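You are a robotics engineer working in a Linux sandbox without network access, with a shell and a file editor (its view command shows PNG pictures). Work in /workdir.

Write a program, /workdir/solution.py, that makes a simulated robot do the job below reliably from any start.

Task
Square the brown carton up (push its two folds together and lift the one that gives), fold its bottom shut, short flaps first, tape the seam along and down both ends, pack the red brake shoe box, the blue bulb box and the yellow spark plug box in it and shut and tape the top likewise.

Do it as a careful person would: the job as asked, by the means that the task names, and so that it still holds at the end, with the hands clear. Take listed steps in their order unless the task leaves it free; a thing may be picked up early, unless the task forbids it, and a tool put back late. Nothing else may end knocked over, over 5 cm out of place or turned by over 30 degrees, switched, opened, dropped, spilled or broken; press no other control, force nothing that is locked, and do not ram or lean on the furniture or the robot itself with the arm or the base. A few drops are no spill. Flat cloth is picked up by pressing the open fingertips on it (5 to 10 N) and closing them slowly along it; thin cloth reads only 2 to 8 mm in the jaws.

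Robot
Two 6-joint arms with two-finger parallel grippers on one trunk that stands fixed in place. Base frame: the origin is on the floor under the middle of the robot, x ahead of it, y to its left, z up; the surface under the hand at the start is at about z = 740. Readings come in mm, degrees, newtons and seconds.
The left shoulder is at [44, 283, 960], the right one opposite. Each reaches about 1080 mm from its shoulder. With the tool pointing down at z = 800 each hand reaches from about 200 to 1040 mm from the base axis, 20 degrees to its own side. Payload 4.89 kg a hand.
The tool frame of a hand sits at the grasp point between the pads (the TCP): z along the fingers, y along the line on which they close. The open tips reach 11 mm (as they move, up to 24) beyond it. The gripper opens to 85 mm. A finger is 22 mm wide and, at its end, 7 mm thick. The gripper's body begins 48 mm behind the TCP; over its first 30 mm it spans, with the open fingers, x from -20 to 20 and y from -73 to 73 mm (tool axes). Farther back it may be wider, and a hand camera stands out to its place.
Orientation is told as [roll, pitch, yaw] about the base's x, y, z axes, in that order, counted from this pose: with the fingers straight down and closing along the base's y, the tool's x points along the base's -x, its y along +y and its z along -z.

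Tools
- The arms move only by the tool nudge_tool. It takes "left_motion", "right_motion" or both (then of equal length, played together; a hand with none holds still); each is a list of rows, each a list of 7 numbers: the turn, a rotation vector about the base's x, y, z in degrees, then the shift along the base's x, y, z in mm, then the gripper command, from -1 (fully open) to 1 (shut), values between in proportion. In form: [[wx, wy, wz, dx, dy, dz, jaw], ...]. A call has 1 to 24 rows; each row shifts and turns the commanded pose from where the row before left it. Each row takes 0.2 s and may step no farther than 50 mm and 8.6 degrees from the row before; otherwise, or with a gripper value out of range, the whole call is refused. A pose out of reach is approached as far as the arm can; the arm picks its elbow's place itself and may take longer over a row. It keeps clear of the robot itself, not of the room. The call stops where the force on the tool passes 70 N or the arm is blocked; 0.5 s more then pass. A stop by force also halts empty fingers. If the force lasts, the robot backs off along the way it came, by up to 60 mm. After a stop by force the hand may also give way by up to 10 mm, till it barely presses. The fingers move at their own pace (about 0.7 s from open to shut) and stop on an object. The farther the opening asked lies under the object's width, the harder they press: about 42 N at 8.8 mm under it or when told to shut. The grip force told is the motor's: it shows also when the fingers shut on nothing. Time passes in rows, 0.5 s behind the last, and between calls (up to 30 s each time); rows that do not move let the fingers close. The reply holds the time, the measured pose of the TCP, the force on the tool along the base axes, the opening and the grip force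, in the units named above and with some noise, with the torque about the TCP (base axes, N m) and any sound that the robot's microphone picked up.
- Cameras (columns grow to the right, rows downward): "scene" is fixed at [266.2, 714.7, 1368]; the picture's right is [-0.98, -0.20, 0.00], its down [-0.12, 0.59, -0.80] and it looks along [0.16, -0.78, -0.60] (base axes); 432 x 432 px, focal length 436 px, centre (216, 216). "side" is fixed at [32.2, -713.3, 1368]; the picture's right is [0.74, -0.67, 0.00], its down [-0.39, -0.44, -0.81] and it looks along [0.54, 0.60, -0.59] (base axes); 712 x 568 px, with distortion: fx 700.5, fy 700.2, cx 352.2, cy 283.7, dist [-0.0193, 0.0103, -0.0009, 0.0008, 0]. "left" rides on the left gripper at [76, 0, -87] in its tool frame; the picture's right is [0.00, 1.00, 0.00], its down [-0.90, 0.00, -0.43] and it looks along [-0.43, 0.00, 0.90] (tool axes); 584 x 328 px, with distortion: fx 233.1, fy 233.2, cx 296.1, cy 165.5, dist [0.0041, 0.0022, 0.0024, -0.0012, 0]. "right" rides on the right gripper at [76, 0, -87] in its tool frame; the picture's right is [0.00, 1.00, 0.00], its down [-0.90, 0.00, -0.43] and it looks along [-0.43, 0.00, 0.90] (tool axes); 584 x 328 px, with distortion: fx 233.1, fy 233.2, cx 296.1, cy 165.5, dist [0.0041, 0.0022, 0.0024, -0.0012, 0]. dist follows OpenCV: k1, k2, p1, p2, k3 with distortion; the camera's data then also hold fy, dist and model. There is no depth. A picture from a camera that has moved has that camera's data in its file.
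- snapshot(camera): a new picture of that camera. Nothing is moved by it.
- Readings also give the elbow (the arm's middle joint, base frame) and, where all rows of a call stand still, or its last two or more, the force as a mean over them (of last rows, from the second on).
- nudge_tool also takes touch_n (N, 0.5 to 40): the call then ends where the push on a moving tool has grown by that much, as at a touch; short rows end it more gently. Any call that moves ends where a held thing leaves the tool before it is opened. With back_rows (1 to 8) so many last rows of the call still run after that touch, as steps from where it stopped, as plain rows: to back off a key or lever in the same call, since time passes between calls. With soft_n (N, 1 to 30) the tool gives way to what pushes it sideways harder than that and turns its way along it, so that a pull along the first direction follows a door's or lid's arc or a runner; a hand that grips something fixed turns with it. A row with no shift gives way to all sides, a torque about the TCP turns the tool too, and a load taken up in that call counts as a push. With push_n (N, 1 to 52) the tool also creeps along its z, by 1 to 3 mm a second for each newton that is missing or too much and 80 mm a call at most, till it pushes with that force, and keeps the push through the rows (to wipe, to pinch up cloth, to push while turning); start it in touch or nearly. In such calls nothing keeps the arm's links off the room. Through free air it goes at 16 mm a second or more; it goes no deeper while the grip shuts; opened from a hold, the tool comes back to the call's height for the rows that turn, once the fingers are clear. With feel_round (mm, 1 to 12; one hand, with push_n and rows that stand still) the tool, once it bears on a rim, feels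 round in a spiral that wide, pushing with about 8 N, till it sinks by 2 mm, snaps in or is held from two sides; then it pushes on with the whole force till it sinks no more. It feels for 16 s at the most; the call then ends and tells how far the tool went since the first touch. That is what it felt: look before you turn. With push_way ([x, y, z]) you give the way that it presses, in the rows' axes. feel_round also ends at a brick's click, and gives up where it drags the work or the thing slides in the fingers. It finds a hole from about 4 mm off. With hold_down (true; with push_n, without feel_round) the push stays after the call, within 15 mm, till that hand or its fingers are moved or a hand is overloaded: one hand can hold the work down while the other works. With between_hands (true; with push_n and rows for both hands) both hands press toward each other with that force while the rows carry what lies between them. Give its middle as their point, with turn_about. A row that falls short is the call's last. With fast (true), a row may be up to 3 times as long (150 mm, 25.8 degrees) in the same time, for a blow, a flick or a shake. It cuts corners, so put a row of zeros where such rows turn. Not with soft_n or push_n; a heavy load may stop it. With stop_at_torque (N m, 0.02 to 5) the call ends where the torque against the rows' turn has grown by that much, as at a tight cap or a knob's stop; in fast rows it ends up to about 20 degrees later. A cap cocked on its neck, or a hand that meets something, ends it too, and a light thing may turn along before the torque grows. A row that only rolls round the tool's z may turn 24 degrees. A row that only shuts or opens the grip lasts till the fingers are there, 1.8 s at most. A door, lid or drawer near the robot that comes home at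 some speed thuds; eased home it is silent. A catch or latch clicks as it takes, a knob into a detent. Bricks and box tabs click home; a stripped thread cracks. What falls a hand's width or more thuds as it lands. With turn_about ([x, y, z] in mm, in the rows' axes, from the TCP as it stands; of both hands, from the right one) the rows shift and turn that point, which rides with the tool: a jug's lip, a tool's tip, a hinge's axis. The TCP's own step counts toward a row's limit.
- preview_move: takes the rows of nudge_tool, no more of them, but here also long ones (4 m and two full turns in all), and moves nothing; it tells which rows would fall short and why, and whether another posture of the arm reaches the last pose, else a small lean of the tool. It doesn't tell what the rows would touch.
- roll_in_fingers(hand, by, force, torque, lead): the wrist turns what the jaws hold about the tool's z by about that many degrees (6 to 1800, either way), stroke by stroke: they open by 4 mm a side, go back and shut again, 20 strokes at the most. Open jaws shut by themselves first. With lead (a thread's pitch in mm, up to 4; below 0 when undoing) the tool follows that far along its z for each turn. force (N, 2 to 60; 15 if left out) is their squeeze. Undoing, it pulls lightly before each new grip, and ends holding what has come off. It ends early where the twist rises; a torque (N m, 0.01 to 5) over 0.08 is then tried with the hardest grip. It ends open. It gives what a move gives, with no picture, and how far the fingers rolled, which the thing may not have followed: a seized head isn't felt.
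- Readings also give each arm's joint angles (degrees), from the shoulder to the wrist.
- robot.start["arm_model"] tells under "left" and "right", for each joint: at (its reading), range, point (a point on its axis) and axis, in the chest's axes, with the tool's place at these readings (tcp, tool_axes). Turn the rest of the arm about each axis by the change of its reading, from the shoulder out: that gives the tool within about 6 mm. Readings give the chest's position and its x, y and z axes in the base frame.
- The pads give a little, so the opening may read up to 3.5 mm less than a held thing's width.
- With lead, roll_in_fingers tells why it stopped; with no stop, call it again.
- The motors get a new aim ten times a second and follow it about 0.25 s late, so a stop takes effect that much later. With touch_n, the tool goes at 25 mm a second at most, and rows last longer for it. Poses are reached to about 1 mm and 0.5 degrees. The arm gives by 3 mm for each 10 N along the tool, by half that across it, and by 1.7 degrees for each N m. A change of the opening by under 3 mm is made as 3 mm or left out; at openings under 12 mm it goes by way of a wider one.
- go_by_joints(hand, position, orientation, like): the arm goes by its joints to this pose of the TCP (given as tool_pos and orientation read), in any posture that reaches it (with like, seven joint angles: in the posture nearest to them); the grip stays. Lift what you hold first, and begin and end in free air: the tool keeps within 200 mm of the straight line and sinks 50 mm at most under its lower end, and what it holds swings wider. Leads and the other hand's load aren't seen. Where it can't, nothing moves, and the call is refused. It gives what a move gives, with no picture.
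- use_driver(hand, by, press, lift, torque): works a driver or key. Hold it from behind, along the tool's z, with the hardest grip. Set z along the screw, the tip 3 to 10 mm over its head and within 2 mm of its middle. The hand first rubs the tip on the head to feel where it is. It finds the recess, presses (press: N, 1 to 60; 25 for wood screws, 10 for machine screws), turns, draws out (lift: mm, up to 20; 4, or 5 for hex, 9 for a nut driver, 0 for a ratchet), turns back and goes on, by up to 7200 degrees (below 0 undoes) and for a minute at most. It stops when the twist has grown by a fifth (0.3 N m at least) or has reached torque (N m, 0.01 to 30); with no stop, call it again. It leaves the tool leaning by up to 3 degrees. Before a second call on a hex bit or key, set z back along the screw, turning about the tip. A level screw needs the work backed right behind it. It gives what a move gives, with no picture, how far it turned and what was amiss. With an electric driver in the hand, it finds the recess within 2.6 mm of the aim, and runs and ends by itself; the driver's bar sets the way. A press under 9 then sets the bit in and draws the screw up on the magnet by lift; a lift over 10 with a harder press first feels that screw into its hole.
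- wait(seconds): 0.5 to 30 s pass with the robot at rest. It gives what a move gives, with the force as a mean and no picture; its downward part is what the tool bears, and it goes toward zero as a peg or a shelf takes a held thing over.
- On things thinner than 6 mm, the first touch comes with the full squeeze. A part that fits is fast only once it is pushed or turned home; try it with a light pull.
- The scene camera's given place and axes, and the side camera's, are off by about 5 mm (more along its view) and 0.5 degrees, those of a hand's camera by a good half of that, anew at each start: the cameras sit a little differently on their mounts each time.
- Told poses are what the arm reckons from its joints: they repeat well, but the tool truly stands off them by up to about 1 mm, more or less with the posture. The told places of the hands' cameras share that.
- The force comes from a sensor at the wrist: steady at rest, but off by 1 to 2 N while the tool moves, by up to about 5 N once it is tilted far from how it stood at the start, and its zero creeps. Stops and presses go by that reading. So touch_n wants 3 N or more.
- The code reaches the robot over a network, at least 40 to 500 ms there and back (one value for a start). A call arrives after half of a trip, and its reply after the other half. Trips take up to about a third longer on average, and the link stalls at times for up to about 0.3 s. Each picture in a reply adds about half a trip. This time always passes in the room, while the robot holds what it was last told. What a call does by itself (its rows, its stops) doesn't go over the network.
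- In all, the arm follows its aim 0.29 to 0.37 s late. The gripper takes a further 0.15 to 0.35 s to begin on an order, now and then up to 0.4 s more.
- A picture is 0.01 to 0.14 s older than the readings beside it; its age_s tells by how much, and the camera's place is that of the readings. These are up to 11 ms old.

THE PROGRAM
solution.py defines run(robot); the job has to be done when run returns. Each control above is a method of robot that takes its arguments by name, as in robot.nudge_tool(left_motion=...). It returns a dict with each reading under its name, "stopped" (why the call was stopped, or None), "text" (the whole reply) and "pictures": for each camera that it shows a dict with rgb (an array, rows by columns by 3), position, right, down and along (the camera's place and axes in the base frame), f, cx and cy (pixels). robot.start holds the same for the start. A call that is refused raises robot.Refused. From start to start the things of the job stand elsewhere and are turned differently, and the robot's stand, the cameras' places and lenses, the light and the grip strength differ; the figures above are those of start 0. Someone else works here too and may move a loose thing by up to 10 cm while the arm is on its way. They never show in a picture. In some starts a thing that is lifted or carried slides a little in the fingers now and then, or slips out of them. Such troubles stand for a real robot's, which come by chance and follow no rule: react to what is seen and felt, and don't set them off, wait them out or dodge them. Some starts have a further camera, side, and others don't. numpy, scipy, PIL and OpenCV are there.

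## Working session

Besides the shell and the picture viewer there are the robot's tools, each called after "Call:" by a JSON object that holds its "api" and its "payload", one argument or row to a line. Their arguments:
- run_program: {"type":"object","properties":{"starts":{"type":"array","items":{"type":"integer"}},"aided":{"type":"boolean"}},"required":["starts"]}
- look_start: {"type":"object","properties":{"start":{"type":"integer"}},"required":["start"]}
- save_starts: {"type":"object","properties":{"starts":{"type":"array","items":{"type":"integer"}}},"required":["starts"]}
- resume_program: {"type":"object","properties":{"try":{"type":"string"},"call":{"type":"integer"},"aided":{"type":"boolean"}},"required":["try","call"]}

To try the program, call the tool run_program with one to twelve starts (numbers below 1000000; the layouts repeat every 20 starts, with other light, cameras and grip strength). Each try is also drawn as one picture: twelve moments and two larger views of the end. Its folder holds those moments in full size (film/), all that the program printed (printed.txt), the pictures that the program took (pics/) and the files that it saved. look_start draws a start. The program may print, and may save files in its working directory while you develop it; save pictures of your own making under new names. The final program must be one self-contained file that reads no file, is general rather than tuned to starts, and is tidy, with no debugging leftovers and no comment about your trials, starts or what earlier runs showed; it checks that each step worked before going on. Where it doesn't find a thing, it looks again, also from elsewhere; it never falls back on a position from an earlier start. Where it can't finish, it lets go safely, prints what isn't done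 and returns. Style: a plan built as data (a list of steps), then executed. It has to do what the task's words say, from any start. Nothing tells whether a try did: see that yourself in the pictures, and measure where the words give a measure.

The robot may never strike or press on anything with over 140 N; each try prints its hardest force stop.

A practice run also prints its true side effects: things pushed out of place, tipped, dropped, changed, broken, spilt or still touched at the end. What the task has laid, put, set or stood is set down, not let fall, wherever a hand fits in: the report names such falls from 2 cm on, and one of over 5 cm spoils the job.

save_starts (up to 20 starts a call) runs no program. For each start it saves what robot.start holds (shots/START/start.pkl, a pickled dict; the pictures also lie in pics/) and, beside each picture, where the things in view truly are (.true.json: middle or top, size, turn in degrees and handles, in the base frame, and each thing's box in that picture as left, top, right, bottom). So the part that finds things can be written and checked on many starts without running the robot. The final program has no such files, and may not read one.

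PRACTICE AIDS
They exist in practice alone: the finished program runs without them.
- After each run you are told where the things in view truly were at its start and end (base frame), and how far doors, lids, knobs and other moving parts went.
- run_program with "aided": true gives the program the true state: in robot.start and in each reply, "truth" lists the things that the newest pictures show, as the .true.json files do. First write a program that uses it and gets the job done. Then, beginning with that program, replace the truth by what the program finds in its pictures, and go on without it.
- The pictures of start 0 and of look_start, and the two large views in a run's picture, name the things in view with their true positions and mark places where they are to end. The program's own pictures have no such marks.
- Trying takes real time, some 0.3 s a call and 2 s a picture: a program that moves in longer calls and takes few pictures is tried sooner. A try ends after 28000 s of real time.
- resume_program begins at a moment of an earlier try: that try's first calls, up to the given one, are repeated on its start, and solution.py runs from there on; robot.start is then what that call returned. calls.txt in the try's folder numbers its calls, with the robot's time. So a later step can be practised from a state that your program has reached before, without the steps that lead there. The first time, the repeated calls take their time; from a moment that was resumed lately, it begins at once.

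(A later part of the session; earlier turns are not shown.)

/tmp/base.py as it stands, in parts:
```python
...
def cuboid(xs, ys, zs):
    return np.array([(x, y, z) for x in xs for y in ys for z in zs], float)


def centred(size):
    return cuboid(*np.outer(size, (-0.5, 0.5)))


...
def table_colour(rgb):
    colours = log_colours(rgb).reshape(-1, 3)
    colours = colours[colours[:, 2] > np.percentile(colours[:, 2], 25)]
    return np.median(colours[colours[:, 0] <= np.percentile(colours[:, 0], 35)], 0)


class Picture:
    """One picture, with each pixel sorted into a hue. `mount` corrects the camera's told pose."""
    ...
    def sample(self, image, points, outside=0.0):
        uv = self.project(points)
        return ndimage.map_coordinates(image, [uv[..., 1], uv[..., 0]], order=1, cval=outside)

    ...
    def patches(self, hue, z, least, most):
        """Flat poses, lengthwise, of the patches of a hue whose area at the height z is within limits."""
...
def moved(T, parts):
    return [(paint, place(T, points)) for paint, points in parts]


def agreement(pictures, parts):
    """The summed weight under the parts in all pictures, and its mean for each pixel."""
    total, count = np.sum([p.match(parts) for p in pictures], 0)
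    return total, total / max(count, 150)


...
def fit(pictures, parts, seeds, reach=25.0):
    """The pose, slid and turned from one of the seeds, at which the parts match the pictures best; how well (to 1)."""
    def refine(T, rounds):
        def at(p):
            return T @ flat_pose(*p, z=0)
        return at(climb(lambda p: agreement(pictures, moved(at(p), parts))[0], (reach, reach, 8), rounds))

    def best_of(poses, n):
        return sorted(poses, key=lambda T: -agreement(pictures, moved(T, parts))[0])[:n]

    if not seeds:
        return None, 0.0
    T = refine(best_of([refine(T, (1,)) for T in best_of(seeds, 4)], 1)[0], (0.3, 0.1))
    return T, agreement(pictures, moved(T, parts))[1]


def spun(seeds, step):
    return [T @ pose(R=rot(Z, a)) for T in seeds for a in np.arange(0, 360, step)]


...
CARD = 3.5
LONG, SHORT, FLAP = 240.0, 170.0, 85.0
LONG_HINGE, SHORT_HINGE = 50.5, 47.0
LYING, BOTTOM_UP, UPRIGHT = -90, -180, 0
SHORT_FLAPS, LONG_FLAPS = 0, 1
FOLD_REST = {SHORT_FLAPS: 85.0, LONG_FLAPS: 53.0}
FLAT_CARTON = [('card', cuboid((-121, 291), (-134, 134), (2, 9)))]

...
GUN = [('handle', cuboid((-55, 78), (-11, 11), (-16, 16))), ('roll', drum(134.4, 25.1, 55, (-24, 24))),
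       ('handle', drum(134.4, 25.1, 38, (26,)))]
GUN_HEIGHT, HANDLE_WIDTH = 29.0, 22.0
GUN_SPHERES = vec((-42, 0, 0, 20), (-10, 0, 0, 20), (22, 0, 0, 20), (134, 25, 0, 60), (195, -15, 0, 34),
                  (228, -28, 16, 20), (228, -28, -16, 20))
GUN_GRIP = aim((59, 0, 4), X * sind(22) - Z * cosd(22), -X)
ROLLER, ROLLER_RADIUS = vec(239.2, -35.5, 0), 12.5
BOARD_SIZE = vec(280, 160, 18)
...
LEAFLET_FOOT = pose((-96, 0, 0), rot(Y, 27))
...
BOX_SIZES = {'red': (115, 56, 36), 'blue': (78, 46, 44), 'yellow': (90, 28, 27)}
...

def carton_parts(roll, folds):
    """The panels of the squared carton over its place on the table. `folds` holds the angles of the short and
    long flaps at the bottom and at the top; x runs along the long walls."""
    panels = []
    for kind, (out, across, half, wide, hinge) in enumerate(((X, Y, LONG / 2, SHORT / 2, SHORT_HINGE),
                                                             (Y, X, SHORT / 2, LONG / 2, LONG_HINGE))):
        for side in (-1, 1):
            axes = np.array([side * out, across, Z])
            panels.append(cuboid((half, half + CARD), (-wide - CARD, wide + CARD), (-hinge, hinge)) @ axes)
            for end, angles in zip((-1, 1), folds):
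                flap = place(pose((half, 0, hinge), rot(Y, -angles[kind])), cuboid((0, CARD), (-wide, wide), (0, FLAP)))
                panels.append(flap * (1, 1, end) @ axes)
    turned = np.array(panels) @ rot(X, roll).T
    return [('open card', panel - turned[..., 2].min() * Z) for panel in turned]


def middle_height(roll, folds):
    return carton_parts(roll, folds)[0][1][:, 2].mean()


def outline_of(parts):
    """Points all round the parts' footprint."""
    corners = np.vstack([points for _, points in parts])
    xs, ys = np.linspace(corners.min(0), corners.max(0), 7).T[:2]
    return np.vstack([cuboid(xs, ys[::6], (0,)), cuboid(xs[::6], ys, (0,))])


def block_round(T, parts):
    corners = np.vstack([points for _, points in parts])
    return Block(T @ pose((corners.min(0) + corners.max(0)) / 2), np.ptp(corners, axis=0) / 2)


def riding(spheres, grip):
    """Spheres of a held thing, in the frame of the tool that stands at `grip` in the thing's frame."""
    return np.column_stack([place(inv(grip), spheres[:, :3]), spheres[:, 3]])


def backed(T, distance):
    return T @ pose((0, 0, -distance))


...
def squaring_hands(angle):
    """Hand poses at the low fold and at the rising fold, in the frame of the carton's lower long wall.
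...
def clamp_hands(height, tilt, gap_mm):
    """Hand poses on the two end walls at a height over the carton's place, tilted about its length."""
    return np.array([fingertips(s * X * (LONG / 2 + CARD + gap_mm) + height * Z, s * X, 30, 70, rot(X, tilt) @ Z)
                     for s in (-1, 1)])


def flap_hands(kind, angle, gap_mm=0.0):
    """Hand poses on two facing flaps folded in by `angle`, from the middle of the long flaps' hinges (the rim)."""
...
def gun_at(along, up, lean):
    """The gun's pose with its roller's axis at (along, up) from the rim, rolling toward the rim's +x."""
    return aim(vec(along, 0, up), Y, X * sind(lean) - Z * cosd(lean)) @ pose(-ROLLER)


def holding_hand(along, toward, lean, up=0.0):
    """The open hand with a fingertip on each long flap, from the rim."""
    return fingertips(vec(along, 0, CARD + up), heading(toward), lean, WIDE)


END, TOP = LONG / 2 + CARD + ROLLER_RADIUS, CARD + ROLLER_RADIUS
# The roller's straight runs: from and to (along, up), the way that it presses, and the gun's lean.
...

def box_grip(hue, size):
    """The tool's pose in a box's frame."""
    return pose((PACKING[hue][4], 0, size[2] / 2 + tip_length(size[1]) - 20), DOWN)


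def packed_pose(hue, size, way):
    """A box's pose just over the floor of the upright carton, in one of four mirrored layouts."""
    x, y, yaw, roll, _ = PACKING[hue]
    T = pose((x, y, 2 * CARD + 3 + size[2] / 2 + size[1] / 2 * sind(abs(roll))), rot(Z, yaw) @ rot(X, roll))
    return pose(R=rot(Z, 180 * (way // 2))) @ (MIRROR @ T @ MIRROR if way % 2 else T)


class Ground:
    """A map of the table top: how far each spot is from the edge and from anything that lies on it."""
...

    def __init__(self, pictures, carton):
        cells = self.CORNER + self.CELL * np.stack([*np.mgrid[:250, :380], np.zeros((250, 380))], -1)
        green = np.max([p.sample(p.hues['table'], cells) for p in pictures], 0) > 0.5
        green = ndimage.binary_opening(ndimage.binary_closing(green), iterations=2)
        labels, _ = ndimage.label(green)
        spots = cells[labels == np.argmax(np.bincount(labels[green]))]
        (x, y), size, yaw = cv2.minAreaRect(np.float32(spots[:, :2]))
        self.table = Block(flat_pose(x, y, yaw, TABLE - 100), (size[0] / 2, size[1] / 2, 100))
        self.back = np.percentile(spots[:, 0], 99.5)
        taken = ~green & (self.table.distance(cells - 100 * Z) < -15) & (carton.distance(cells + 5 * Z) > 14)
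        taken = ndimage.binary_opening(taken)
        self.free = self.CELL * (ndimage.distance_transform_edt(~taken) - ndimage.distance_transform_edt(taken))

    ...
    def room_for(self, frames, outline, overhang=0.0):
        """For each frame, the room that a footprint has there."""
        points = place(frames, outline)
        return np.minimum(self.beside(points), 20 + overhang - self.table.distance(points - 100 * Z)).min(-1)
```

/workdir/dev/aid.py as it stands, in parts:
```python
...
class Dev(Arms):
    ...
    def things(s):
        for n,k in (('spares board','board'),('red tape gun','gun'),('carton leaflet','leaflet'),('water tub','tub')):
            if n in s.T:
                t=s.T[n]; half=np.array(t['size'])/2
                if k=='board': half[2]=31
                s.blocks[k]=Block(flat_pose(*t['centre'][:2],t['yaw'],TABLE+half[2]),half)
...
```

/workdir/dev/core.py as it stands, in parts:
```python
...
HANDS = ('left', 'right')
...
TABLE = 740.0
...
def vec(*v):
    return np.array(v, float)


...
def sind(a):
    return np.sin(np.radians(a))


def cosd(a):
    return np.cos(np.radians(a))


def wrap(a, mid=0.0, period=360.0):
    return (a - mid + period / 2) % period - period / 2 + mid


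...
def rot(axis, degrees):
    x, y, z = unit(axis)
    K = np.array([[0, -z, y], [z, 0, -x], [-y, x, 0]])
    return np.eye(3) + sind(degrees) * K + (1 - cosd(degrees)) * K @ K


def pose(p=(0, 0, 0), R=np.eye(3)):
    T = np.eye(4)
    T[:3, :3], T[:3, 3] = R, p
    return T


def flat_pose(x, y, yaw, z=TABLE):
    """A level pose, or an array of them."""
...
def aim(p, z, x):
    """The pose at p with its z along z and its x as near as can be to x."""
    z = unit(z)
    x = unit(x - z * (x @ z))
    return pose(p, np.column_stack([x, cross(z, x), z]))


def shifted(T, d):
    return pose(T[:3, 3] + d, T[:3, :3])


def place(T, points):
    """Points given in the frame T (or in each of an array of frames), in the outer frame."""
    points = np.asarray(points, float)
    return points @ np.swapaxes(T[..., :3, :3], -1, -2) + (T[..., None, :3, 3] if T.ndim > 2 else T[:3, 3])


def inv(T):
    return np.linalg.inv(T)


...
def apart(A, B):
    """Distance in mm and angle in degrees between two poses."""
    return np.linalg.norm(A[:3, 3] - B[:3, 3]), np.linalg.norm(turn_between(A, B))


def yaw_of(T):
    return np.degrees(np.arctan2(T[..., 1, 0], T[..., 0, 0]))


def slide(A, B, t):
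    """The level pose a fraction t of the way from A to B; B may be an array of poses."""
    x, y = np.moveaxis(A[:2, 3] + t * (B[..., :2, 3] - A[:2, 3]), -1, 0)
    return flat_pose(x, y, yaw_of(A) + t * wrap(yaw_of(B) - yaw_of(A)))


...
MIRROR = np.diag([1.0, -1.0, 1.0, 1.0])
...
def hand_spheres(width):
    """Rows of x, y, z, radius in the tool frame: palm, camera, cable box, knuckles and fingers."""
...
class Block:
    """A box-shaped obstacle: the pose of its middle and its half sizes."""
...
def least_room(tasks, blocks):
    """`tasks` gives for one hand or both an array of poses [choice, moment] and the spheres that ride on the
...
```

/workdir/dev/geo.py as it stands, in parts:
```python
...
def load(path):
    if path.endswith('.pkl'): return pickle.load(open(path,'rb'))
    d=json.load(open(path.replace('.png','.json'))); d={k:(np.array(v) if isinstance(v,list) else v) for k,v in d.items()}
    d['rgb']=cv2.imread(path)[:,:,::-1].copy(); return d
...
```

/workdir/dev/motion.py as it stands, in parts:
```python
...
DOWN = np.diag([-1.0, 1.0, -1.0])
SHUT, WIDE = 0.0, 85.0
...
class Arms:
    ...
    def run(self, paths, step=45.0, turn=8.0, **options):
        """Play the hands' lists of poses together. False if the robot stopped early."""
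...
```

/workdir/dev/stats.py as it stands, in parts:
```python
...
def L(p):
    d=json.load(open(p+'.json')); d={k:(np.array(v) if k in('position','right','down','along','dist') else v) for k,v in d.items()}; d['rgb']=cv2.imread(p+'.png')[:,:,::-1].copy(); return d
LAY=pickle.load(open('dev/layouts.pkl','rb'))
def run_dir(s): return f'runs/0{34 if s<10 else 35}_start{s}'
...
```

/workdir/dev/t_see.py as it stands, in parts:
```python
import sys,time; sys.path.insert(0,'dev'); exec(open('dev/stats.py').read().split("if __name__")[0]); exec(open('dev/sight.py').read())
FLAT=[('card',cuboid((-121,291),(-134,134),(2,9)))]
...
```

View /tmp/m.png

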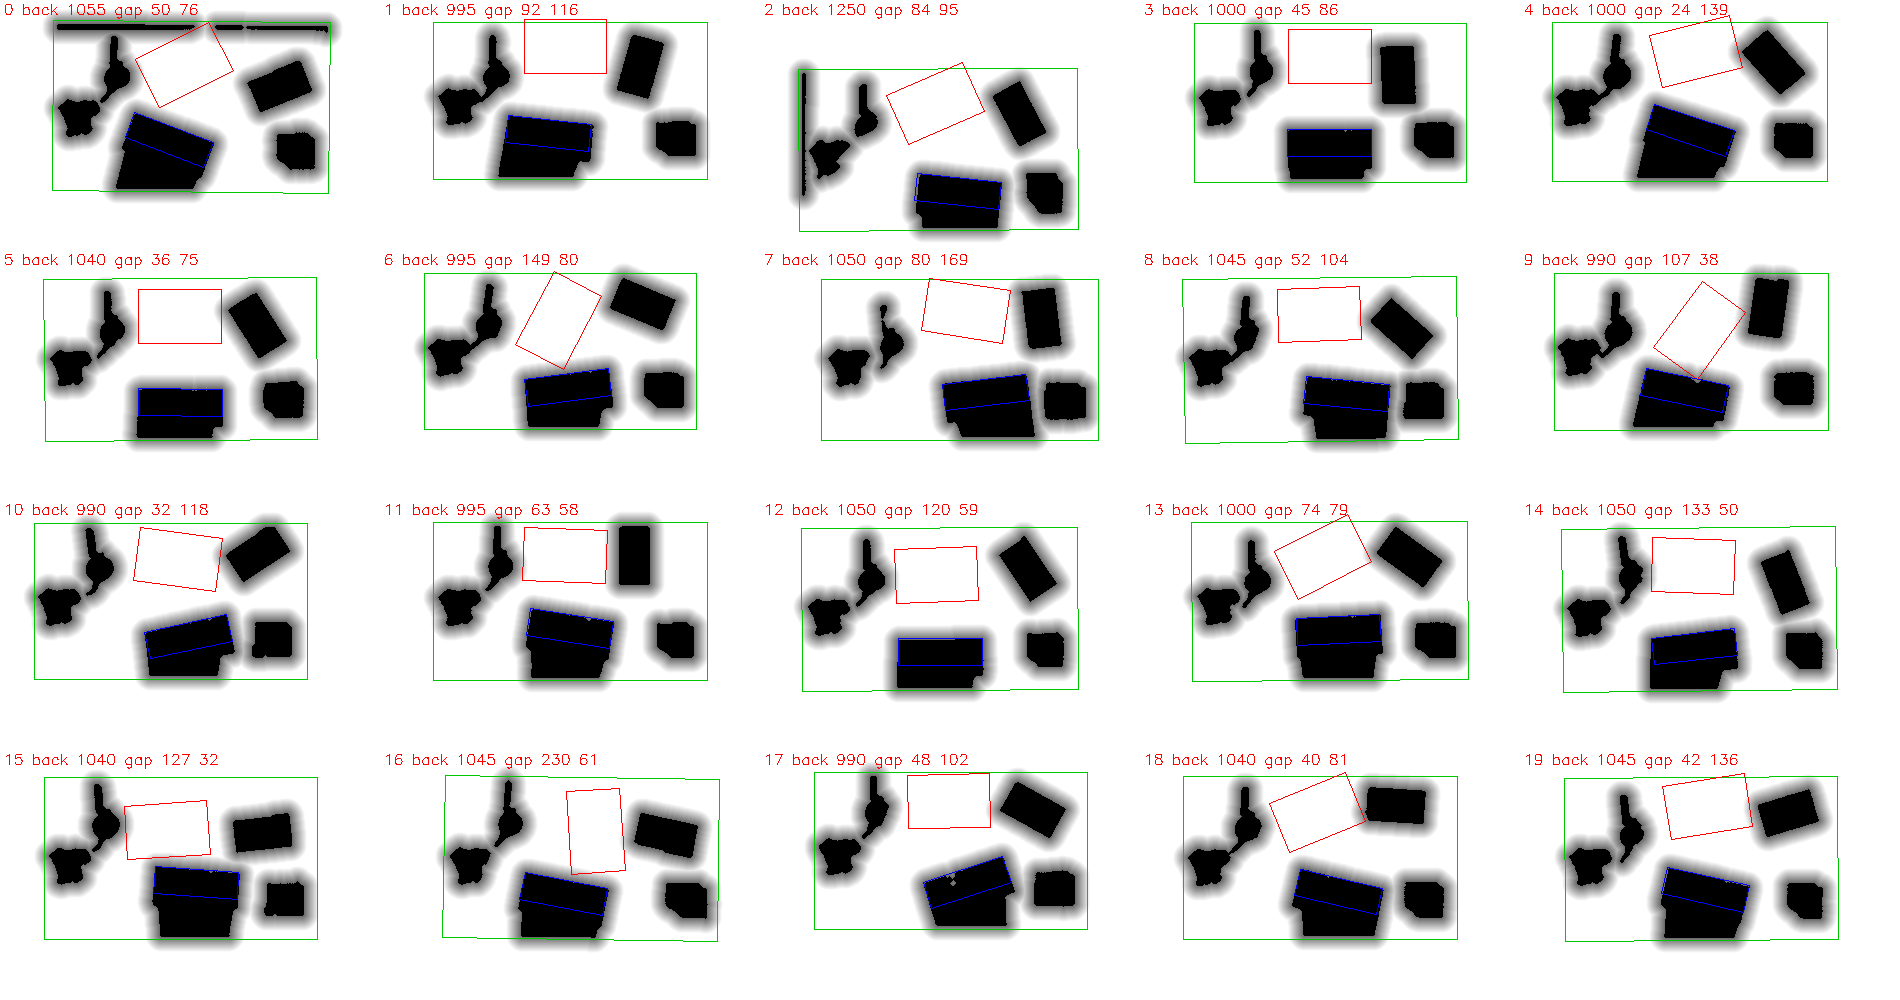

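```bash
cd /workdir; python3 - <<'E'
t=open('dev/things.py').read()
old=t[t.index("def carton_parts"):t.index("def middle_height")]
t=t.replace(old,'''def carton_parts(roll, folds):
    """The panels of the squared carton over its place on the table; x runs along the long walls.

    `folds[end, kind, side]` are the angles of the flaps."""
    panels = []
    for kind, (out, across, half, wide, hinge) in enumerate(((X, Y, LONG / 2, SHORT / 2, SHORT_HINGE),
                                                             (Y, X, SHORT / 2, LONG / 2, LONG_HINGE))):
        for side in (0, 1):
            axes = np.array([(2 * side - 1) * out, across, Z])
            panels.append(cuboid((half, half + CARD), (-wide - CARD, wide + CARD), (-hinge, hinge)) @ axes)
            for end in (BOTTOM, TOP):
                flap = place(pose((half, 0, hinge), rot(Y, -folds[end, kind, side])),
                             cuboid((0, CARD), (-wide, wide), (0, FLAP)))
                panels.append(flap * (1, 1, 2 * end - 1) @ axes)
    turned = np.array(panels) @ rot(X, roll).T
    return [('open card', panel - turned[..., 2].min() * Z) for panel in turned]


''')
t=t.replace('''LYING, BOTTOM_UP, UPRIGHT = -90, -180, 0
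SHORT_FLAPS, LONG_FLAPS = 0, 1
FOLD_REST = {SHORT_FLAPS: 85.0, LONG_FLAPS: 53.0}
''','''BOTTOM, TOP = 0, 1
SHORT_FLAPS, LONG_FLAPS = 0, 1
ROLL_WITH_END_UP = {BOTTOM: 180, TOP: 0}
RIM_HEIGHT = {BOTTOM: 2 * LONG_HINGE + FLAP, TOP: 2 * LONG_HINGE + CARD}
# Card springs back: how far each pair of flaps is pushed (less over the packed boxes), and where it then rests.
PUSHED_TO = {(BOTTOM, SHORT_FLAPS): 128, (TOP, SHORT_FLAPS): 112, (BOTTOM, LONG_FLAPS): 90, (TOP, LONG_FLAPS): 90}
RESTS_AT = {SHORT_FLAPS: 85, LONG_FLAPS: 53}
''')
old=t[t.index("END, TOP = LONG"):t.index("def box_grip")]
t=t.replace(old,'''AT_END, ON_SEAM = LONG / 2 + CARD + ROLLER_RADIUS, CARD + ROLLER_RADIUS
# The roller's straight runs: from and to (along, up), the way that it presses, and the gun's lean.
FIRST_END = ((-AT_END, -56), (-AT_END, -4), (1, 0), 5)
SEAM = ((-117, ON_SEAM), (120, ON_SEAM), (0, -1), -20)
SECOND_END = ((AT_END, -6), (AT_END, -56), (-1, 0), -68)
GUN_ARRIVES, GUN_LEAVES = (-AT_END - 35, 20, 5), (AT_END + 25, 105, -60)
# The other hand holds the flaps shut till the roller is on them, and steadies the carton for the second end.
FIRST_HOLD, FIRST_HOLD_UNTIL, SECOND_HOLD = (80, -128, 45), -78, (-85, 180, 15)


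''')
t=t.replace('''    def __init__(self, pictures, carton):''','''    def __init__(self, pictures, carton, gun):''')
t=t.replace('''        green = np.max([p.sample(p.hues['table'], cells) for p in pictures], 0) > 0.5
        green = ndimage.binary_opening(ndimage.binary_closing(green), iterations=2)
        labels, _ = ndimage.label(green)
        spots = cells[labels == np.argmax(np.bincount(labels[green]))]
''','''        green = np.max([p.sample(p.hues['table'] * (p.light > -0.7), cells) for p in pictures], 0) > 0.6
        green = ndimage.binary_opening(ndimage.binary_closing(green), iterations=2)
        labels, _ = ndimage.label(ndimage.binary_opening(green, np.ones((13, 13))))
        spots = cells[labels == np.argmax(np.bincount(labels[labels > 0]))]
''')
t=t.replace("        self.back = np.percentile(spots[:, 0], 99.5)\n","        self.front, self.back = np.percentile(spots[:, 0], (0.2, 99.8))\n")
t=t.replace("        taken = ndimage.binary_opening(taken)\n","        taken = ndimage.binary_opening(taken) | (gun.distance(cells + GUN_HEIGHT * Z) < 0)\n")
t+='''

class Thing:
    """Something on the table: its painted parts over a level pose, and where it was last seen."""

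    def __init__(self, name, parts, hue, area, least, spin):
        self.name, self.parts, self.hue, self.area, self.least, self.spin = name, parts, hue, area, least, spin
        self.place = None

    def corners(self):
        return np.vstack([points for _, points in self.parts])

    def middle(self):
        return place(self.place, (self.corners().min(0) + self.corners().max(0)) / 2)

    def distance(self, points):
        return np.min([block_round(self.place, [part]).distance(points) for part in self.parts], 0)

    def best_fit(self, pictures, within):
        """The best pose no farther than `within` from the last, the weight that it covers and how well it fits."""
        top, first = self.corners()[:, 2].max(), self.parts[0][1].mean(0) * (1, 1, 0)
        seeds = spun([T for p in pictures for T in p.patches(self.hue, TABLE + 0.7 * top, *self.area)], self.spin)
        seeds = [T @ pose(-first * (len(self.parts) < 4)) for T in seeds]
        if self.place is not None:
            seeds = [self.place] + [T for T in seeds if apart(T, self.place)[0] < within]
        return fit(pictures, self.parts, seeds, np.clip(np.ptp(self.corners()[:, 0]) / 12, 8, 30))

    def spot(self, pictures, within=140):
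        T, _, quality = self.best_fit(pictures, within)
        if quality >= self.least:
            self.place = T
        return quality >= self.least


class Carton(Thing):
    """Flat at first (roll None), then a tube that is rolled about its length."""

    def __init__(self):
        super().__init__('carton', FLAT_CARTON, 'card', (1.5e4, 3e5), 0.4, 90)
        self.roll, self.folds = None, np.zeros((2, 2, 2))

    def reshape(self, roll):
        self.roll, self.parts = roll, carton_parts(roll, self.folds)

    def distance(self, points):
        return block_round(self.place, self.parts).distance(points)

    def rim(self, end):
        return self.place @ pose(RIM_HEIGHT[end] * Z)

    def spot(self, pictures, within=140):
        before = self.place
        if not super().spot(pictures, within):
            return False
        other_way = self.place @ pose((SHORT * (self.roll is None), 0, 0), rot(Z, 180))
        if before is None:
            flip = self.slot_depth(pictures, other_way) > self.slot_depth(pictures, self.place)
        else:
            flip = apart(before, other_way)[1] < apart(before, self.place)[1]
        if flip:
            self.place = other_way
        return True

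    @staticmethod
    def slot_depth(pictures, T):
        """How dark it is where the flat carton has the slots between its upper flaps."""
        depths = []
        for v in (*range(-125, -55, 10), *range(65, 135, 10)):
            for p in pictures:
                across = place(T, [(u, v, 11) for u in np.arange(38, 63)])
                if p.sample(p.hues['card'], across[[0, -1]]).min() > 0.5:
                    light = p.sample(p.light, across)
                    depths.append(np.median(light) - light.min())
        return np.mean(depths or [0])


class Box(Thing):
    """A box that lies on the board, the table or the carton's floor, on its back or on its side."""

    def __init__(self, hue):
        super().__init__(hue + ' box', None, hue, (250, 1.1e4), 0.55, 360)
        self.lay(BOARD_SIZE[2], vec(*BOX_SIZES[hue]))

    def lay(self, level, size):
        self.level, self.size = level, size
        self.parts = [(self.hue, centred(size) + (level + size[2] / 2) * Z)]

    def body(self):
        return self.place @ pose((self.level + self.size[2] / 2) * Z)

    def spot(self, pictures, within=140):
        before = self.place, self.level, self.size
        if super().spot(pictures, within) and before[0] is not None and apart(before[0], self.place)[0] < 12:
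            return True
        found = []
        for level, order in itertools.product((BOARD_SIZE[2], 0), ([0, 1, 2], [0, 2, 1])):
            self.place = before[0]
            self.lay(level, vec(*BOX_SIZES[self.hue])[order])
            T, total, quality = self.best_fit(pictures, within)
            if quality >= self.least:
                found.append((total * (1.06 if order[1] == 1 else 1) * (1.03 if level else 1), T, level, self.size))
        self.place, *lie = max(found, key=lambda f: f[0])[1:] if found else before
        self.lay(*lie)
        return bool(found)
'''
t=t.replace('''GUN_HEIGHT, HANDLE_WIDTH''','''GUN_HEIGHT, HANDLE_WIDTH''')
open('dev/things.py','w').write(t)
s=open('dev/sight.py').read()
s=s.replace('''    """The pose, slid and turned from one of the seeds, at which the parts match the pictures best; how well (to 1)."""''','''    """The pose, slid and turned from one of the seeds, at which the parts match the pictures best, and its agreement."""''')
s=s.replace("        return None, 0.0\n","        return None, 0.0, 0.0\n").replace("    return T, agreement(pictures, moved(T, parts))[1]\n","    return T, *agreement(pictures, moved(T, parts))\n")
s+='''

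def view(eye, target, side):
    """The tool pose that shows a target clear of the fingers, with the camera at `eye` and on the hand's `side`."""
    return aim(eye, np.subtract(target, eye), side) @ inv(pose((76, 0, -87), rot(Y, -10)))
'''
open('dev/sight.py','w').write(s)
E
cat > dev/places.py <<'E'


# ---------------------------------------------------------------- choosing where to work

ENOUGH = 40.0


def pair_room(poses, hands, widths, blocks):
    """The least clearance of each choice in an array of poses [choice, moment, hand]."""
    return least_room({h: (poses[:, :, i], hand_spheres(w)) for i, (h, w) in enumerate(zip(hands, widths))}, blocks)


def best_place(choices, tests, cost):
    """The choice with the most room under all tests, less its cost; each test sees only those still in the race."""
    room = np.full(len(choices), ENOUGH)
    for test in tests:
        keep = room >= min(np.sort(room)[-160:][0], 0)
        choices, room, cost = choices[keep], room[keep], cost[keep]
        room = np.minimum(room, test(choices))
    best = np.argmax(room - cost)
    return choices[best], room[best], room[best] - cost[best]


def grid(ground, ys, yaws):
    return flat_pose(*cuboid(ground.front + np.arange(110, 340, 18), ys, yaws).T)


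def lifting_place(flat, goal, angle):
    """The carton slides from where it lies to its goal while it is lifted."""
    return slide(flat, goal, np.interp(angle, (15, 60), (0, 1)))


def lifting_hands(flat, goal, angles, mirrored):
    hands = np.array([squaring_hands(a) for a in angles])
    places = np.stack([lifting_place(flat, goal, a) for a in angles], -3)
    return places[..., None, :, :] @ (MIRROR @ hands @ MIRROR if mirrored else hands)


def carrying_hands(start, goal, roll, quarter, tilt, folds, fractions):
    """Hand poses [moment, hand] that carry the clamped carton just over the table and roll it by `quarter`."""
    hands = [clamp_hands(middle_height(roll + quarter * t, folds) + 15, tilt + quarter * t, -8) for t in fractions]
    return np.stack([slide(start, goal, t) for t in fractions], -3)[..., None, :, :] @ np.array(hands)


def carrying_room(start, goal, roll, quarter, tilt, folds, blocks):
    """Clearance for carrying the carton to each of the goals, and for the hands' ways in and out."""
    path = carrying_hands(start, goal, roll, quarter, tilt, folds, np.linspace(0, 1, 4))
    ends = [F[..., None, :, :] @ clamp_hover(middle_height(roll + q, folds), tilt + q)
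            for F, q in ((start + 0 * goal, 0), (goal, quarter))]
    return pair_room(np.concatenate([path, np.stack(ends, 1)], 1), HANDS, (70, 70), blocks)


def clamp_hover(height, tilt):
    return backed(clamp_hands(height, tilt, 38), 30)


def squaring_place(flat, ground, blocks):
    """Where to square and turn the carton; whether the left hand lifts it."""
    def leaning_carton(choices):
        rooms = []
        for angle in (28, 38, 48, 60, 90, 137):
            section = [(u + d * cosd(angle), d * sind(angle)) for u in np.linspace(-124, 124, 7) for d in (0,)]
            section += [(u + d * cosd(angle), d * sind(angle)) for u in (-124, 124) for d in (45, 90, 130, 170)]
            points = place(lifting_place(flat, choices, angle),
                           [(u, v, z) for u, z in section for v in np.linspace(-136, 136, 5)])
            rooms.append(np.min([blocks[name].distance(points) for name in blocks if name != 'table'], (0, 2)))
        return np.min(rooms, 0) + 15

    def turning(choices):
        tubes = [clamp_hands(height, tilt, gap_mm) for height, tilt in ((88, 30), (54, 30), (175, -15), (88, -60))
                 for gap_mm in (-8, 45)]
        level = choices @ pose(R=rot(Z, 180 * mirrored))
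        return pair_room(level[:, None, None] @ np.array(tubes), HANDS, (70, 70), blocks)

    def lifting(choices):
        hands, high = HANDS[::-1] if mirrored else HANDS, {n: b for n, b in blocks.items() if n != 'table'}
        both = pair_room(lifting_hands(flat, choices, (30, 42, 54, 70, 94), mirrored), hands, (60, 50), high)
        alone = lifting_hands(flat, choices, (115, 137), mirrored)[:, :, 1]
        return np.minimum(both + 10, least_room({hands[1]: (alone, hand_spheres(50))}, high))

    found = []
    for mirrored in (False, True):
        choices = grid(ground, np.arange(-340, 20, 18), np.arange(-90, -55, 10) + 180 * mirrored)
        turn = np.abs(wrap(yaw_of(choices) - yaw_of(flat)))
        if turn.min() < 100:
            cost = 0.02 * np.linalg.norm(choices[:, :2, 3] - flat[:2, 3], axis=1) + 0.06 * turn
            tests = [lambda c: ground.room_for(c, cuboid((-124, 0, 134), (-136, 0, 136), (0,)), 30),
                     leaning_carton, turning, lifting]
            found.append((*best_place(choices, tests, cost), mirrored))
    goal, room, _, mirrored = max(found, key=lambda f: f[2])
    return goal, mirrored, room


def folding_room(places, end, kind, hands, blocks):
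    moments = [shifted_all(flap_hands(kind, 0, 20), 70 * Z)] + [flap_hands(kind, a) for a in (0, PUSHED_TO[end, kind])]
    return pair_room((places @ pose(RIM_HEIGHT[end] * Z))[:, None, None] @ np.array(moments), hands, (50, 50), blocks)


def shifted_all(poses, d):
    return pose(d) @ poses


def taping_room(places, end, blocks):
    def on(run, i):
        return (*run[i], run[3])

    first, second = holding_hand(*FIRST_HOLD), holding_hand(*SECOND_HOLD)
    moments = [(shifted(first, 70 * Z), GUN_ARRIVES), (first, on(FIRST_END, 0)), (first, (-AT_END - 9, 28, 5)),
               (first, on(SEAM, 0)), (shifted(first, 25 * Z), (FIRST_HOLD_UNTIL, ON_SEAM, SEAM[3])),
               (shifted(second, 50 * Z), on(SEAM, 1)), (second, on(SECOND_END, 1)), (second, GUN_LEAVES)]
    rims = (places @ pose(RIM_HEIGHT[end] * Z))[:, None]
    with_gun = np.vstack([hand_spheres(HANDLE_WIDTH), riding(GUN_SPHERES, GUN_GRIP)])
    return least_room({'left': (rims @ np.array([m[0] for m in moments]), hand_spheres(WIDE)),
                       'right': (rims @ np.array([gun_at(*m[1]) for m in moments]) @ GUN_GRIP, with_gun)}, blocks)


def packing_hands(hue, size, way):
    """Tool poses over the carton's place: above it, inside its flaps, over the box's spot, and on it."""
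    down = packed_pose(hue, size, way) @ box_grip(hue, size)
    inside = pose((0.6 * down[0, 3], -22 * down[1, 0], down[2, 3] + 48), packed_level(hue, way))
    return np.array([shifted(inside, 160 * Z), inside, shifted(down, 42 * Z), down])


def packed_level(hue, way):
    return (flat_pose(0, 0, yaw_of(packed_pose(hue, BOX_SIZES[hue], way))) @ pose(R=DOWN))[:3, :3]


def packing_room(places, way, blocks):
    moments = np.concatenate([packing_hands(hue, size, way)[[0, 3]] for hue, size in BOX_SIZES.items()])
    high = {name: b for name, b in blocks.items() if name != 'table'}
    return least_room({'left': (places[:, None] @ moments, hand_spheres(56))}, high)


def closing_place(turning, ground, blocks):
    """Where the carton is to stand for folding, taping and packing."""
    def folding(choices):
        return np.min([np.max([folding_room(choices, end, kind, hands, blocks) for hands in (HANDS, HANDS[::-1])], 0)
                       for end in (BOTTOM, TOP) for kind in (SHORT_FLAPS, LONG_FLAPS)], 0)

    def carrying(choices):
        return np.max([carrying_room(turning, choices, 0, 0, tilt, shut, blocks) for tilt in (-40, -20, 0, 20)], 0)

    shut = np.zeros((2, 2, 2))
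    shut[BOTTOM] = 90
    choices = grid(ground, np.arange(-380, -60, 18), np.arange(-128, -95, 8))
    tests = [lambda c: ground.room_for(c, outline_of(carton_parts(0, shut)), 10),
             lambda c: taping_room(c, BOTTOM, blocks), lambda c: taping_room(c, TOP, blocks), folding,
             lambda c: np.max([packing_room(c, way, blocks) for way in range(4)], 0), carrying]
    cost = 0.01 * np.linalg.norm(choices[:, :2, 3] - turning[:2, 3], axis=1)
    return best_place(choices, tests, cost)[:2]
E
cat dev/core.py dev/motion.py dev/sight.py dev/things.py dev/places.py > /tmp/base.py
cat > dev/t_map.py <<'E'
import sys; sys.path.insert(0,'dev'); exec(open('dev/stats.py').read().split("if __name__")[0])
SEEN=pickle.load(open('dev/seen.pkl','rb')); W={}
for s in range(20):
    names=('right0','left0','right1','left1'); D={n:L(run_dir(s)+'/'+n) for n in names}
    ref={h:table_colour(D[h+'0']['rgb']) for h in HANDS}
    P=[Picture(D[n],ref[n[:-1]],np.eye(4)) for n in names]; t=LAY[s]['brown carton']
    c=Carton(); ok=c.spot(P); gun=Thing('gun',moved(pose(GUN_HEIGHT*Z),GUN),'red',(1500,6000),.4,180); ok2=gun.spot(P)
    g=Ground(P,c,gun); W[s]=dict(SEEN[s],C=c.place,ground=g.__dict__|{'table':(g.table.T,g.table.half)})
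    print(s,ok,ok2,np.round(apart(c.place,flat_pose(*t['centre'][:2],t['yaw']))),'%.2f %.2f'%(c.slot_depth(P,c.place),c.slot_depth(P,c.place@pose((170,0,0),rot(Z,180)))),np.round(apart(gun.place,SEEN[s]['G'])),g.front,g.back,np.round(2*g.table.half[:2]),round(yaw_of(g.table.T),1))
pickle.dump(W,open('dev/worlds.pkl','wb'))
E
python3 dev/t_map.py
cat > dev/t_place.py <<'E'
import sys,time,pickle; exec(open('/tmp/base.py').read())
W=pickle.load(open('dev/worlds.pkl','rb'))
def world(s):
    w=W[s]; g=Ground.__new__(Ground); g.__dict__.update(w['ground']); g.table=Block(*g.table)
    blocks={'table':Block(pose((700,0,640)),(540,1200,100)),'ground':g,'leaflet':Block(w['L']@LEAFLET_FOOT@pose((10,0,149)),(10,210,149)),'shelf':Block(pose((g.back-45,0,1470)),(210,1000,100))}
    return w,g,blocks
_bp=best_place
def best_place(choices,tests,cost):
    r=_bp(choices,tests,cost); print('   ',[round(float(t(r[0][None])[0])) for t in tests],end=''); return r
xy=lambda T:(round(T[0,3]),round(T[1,3]),round(yaw_of(T)))
if __name__=='__main__':
  for s in map(int,sys.argv[1:]):
    t0=time.time(); w,g,blocks=world(s); print('%2d'%s,end='')
    A,m,r=squaring_place(w['C'],g,blocks); print(xy(A),m,end='')
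    B,r2=closing_place(A@pose(R=rot(Z,180*m)),g,blocks); print(xy(B),'%.1fs'%(time.time()-t0))
E
export OMP_NUM_THREADS=1; (python3 dev/t_place.py 0 1 2 3 4 5 6 7 8 9 > /tmp/p0.txt 2>&1 &); python3 dev/t_place.py 10 11 12 13 14 15 16 17 18 19; sleep 8; cat /tmp/p0.txt
```

```text
0 True True [5. 0.] 0.85 0.01 [29.  0.] 250.0 1055.0 [1375.  815.] 90.0
1 True True [4. 0.] 0.83 0.02 [29.  0.] 215.0 995.0 [ 787. 1369.] 0.3
2 True True [3. 1.] 0.46 0.01 [29.  1.] 450.0 1250.0 [1375.  805.] 90.0
3 True True [6. 0.] 0.97 0.01 [29.  0.] 215.0 1000.0 [1360.  790.] 90.0
4 True True [8. 1.] 0.65 0.01 [29.  0.] 215.0 1004.4900000000052 [1365.  790.] 90.0
5 True True [1. 0.] 0.67 0.03 [29.  1.] 245.0 1045.0 [ 797. 1353.] 0.3
6 True True [2. 0.] 0.66 0.01 [29.  1.] 215.0 995.0 [630. 780.] 90.0
7 True True [3. 0.] 0.77 0.01 [29.  1.] 250.0 1050.0 [1365.  800.] 90.0
8 True True [3. 0.] 0.90 0.03 [29.  1.] 245.0 1050.0 [ 802. 1360.] 0.3
9 True True [2. 1.] 0.57 0.01 [29.  0.] 215.0 990.0 [780. 720.] 0.0
10 True True [4. 0.] 0.81 0.01 [29.  0.] 215.0 995.0 [1350.  780.] 90.0
11 True True [2. 0.] 0.76 0.01 [29.  1.] 215.0 1000.0 [1355.  785.] 90.0
12 True True [4. 0.] 0.98 0.02 [29.  0.] 245.0 1055.0 [1375.  810.] 90.0
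13 True True [0. 0.] 0.86 0.02 [29.  1.] 215.0 1000.0 [1370.  785.] 90.0
14 True True [4. 0.] 0.80 0.01 [29.  1.] 250.0 1050.0 [ 801. 1361.] 0.4
15 True True [6. 1.] 0.86 0.02 [29.  1.] 245.0 1045.0 [1075.  805.] 90.0
16 True True [4. 0.] 0.48 0.01 [29.  1.] 245.0 1030.0 [685. 790.] 90.0
17 True True [5. 0.] 0.87 0.01 [29.  1.] 215.0 990.0 [1360.  780.] 90.0
18 True True [3. 0.] 0.71 0.01 [29.  1.] 250.0 1040.0 [ 795. 1360.] -0.0
19 True True [4. 0.] 0.56 0.01 [29.  0.] 245.0 1045.0 [1365.  800.] 90.0
10    [45, 50, 27, 44](541, -340, -70) False    [19, 20, 28, 36, 74, 35](415, -182, -120) 6.6s
11    [78, 55, 3, 5](415, -232, -80) False    [76, 20, 28, 36, 74, 21](415, -182, -120) 5.9s
12    [72, 72, 27, 53](571, -232, -80) False    [84, 28, 28, 39, 90, 37](445, -200, -128) 7.9s
13    [16, 29, 18, 33](523, -160, -90) False    [33, 27, 28, 43, 65, 31](415, -128, -120) 6.9s
14    [88, 57, 27, 35](468, -232, -60) False    [83, 24, 28, 43, 92, 26](450, -200, -128) 8.1s
15    [30, 36, 23, 35](481, -268, -70) False    [82, 24, 28, 24, 94, 23](445, -218, -128) 6.4s
16    [0, 39, 3, 56]    [4, 1, -9, 13](463, -214, -90) False    [11, 7, 20, 7, 55, 8](409, -272, -120) 3.9s
17    [42, 29, 27, 35](541, -286, -70) False    [45, 23, 28, 43, 66, 24](415, -146, -120) 7.2s
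18    [27, 21, 5, 33](540, -268, -80) False    [40, 24, 28, 43, 92, 36](450, -200, -128) 6.6s
19    [59, 75, 6, 20](409, -250, -80) False    [53, 27, 28, 43, 68, 24](409, -164, -120) 7.0s
```

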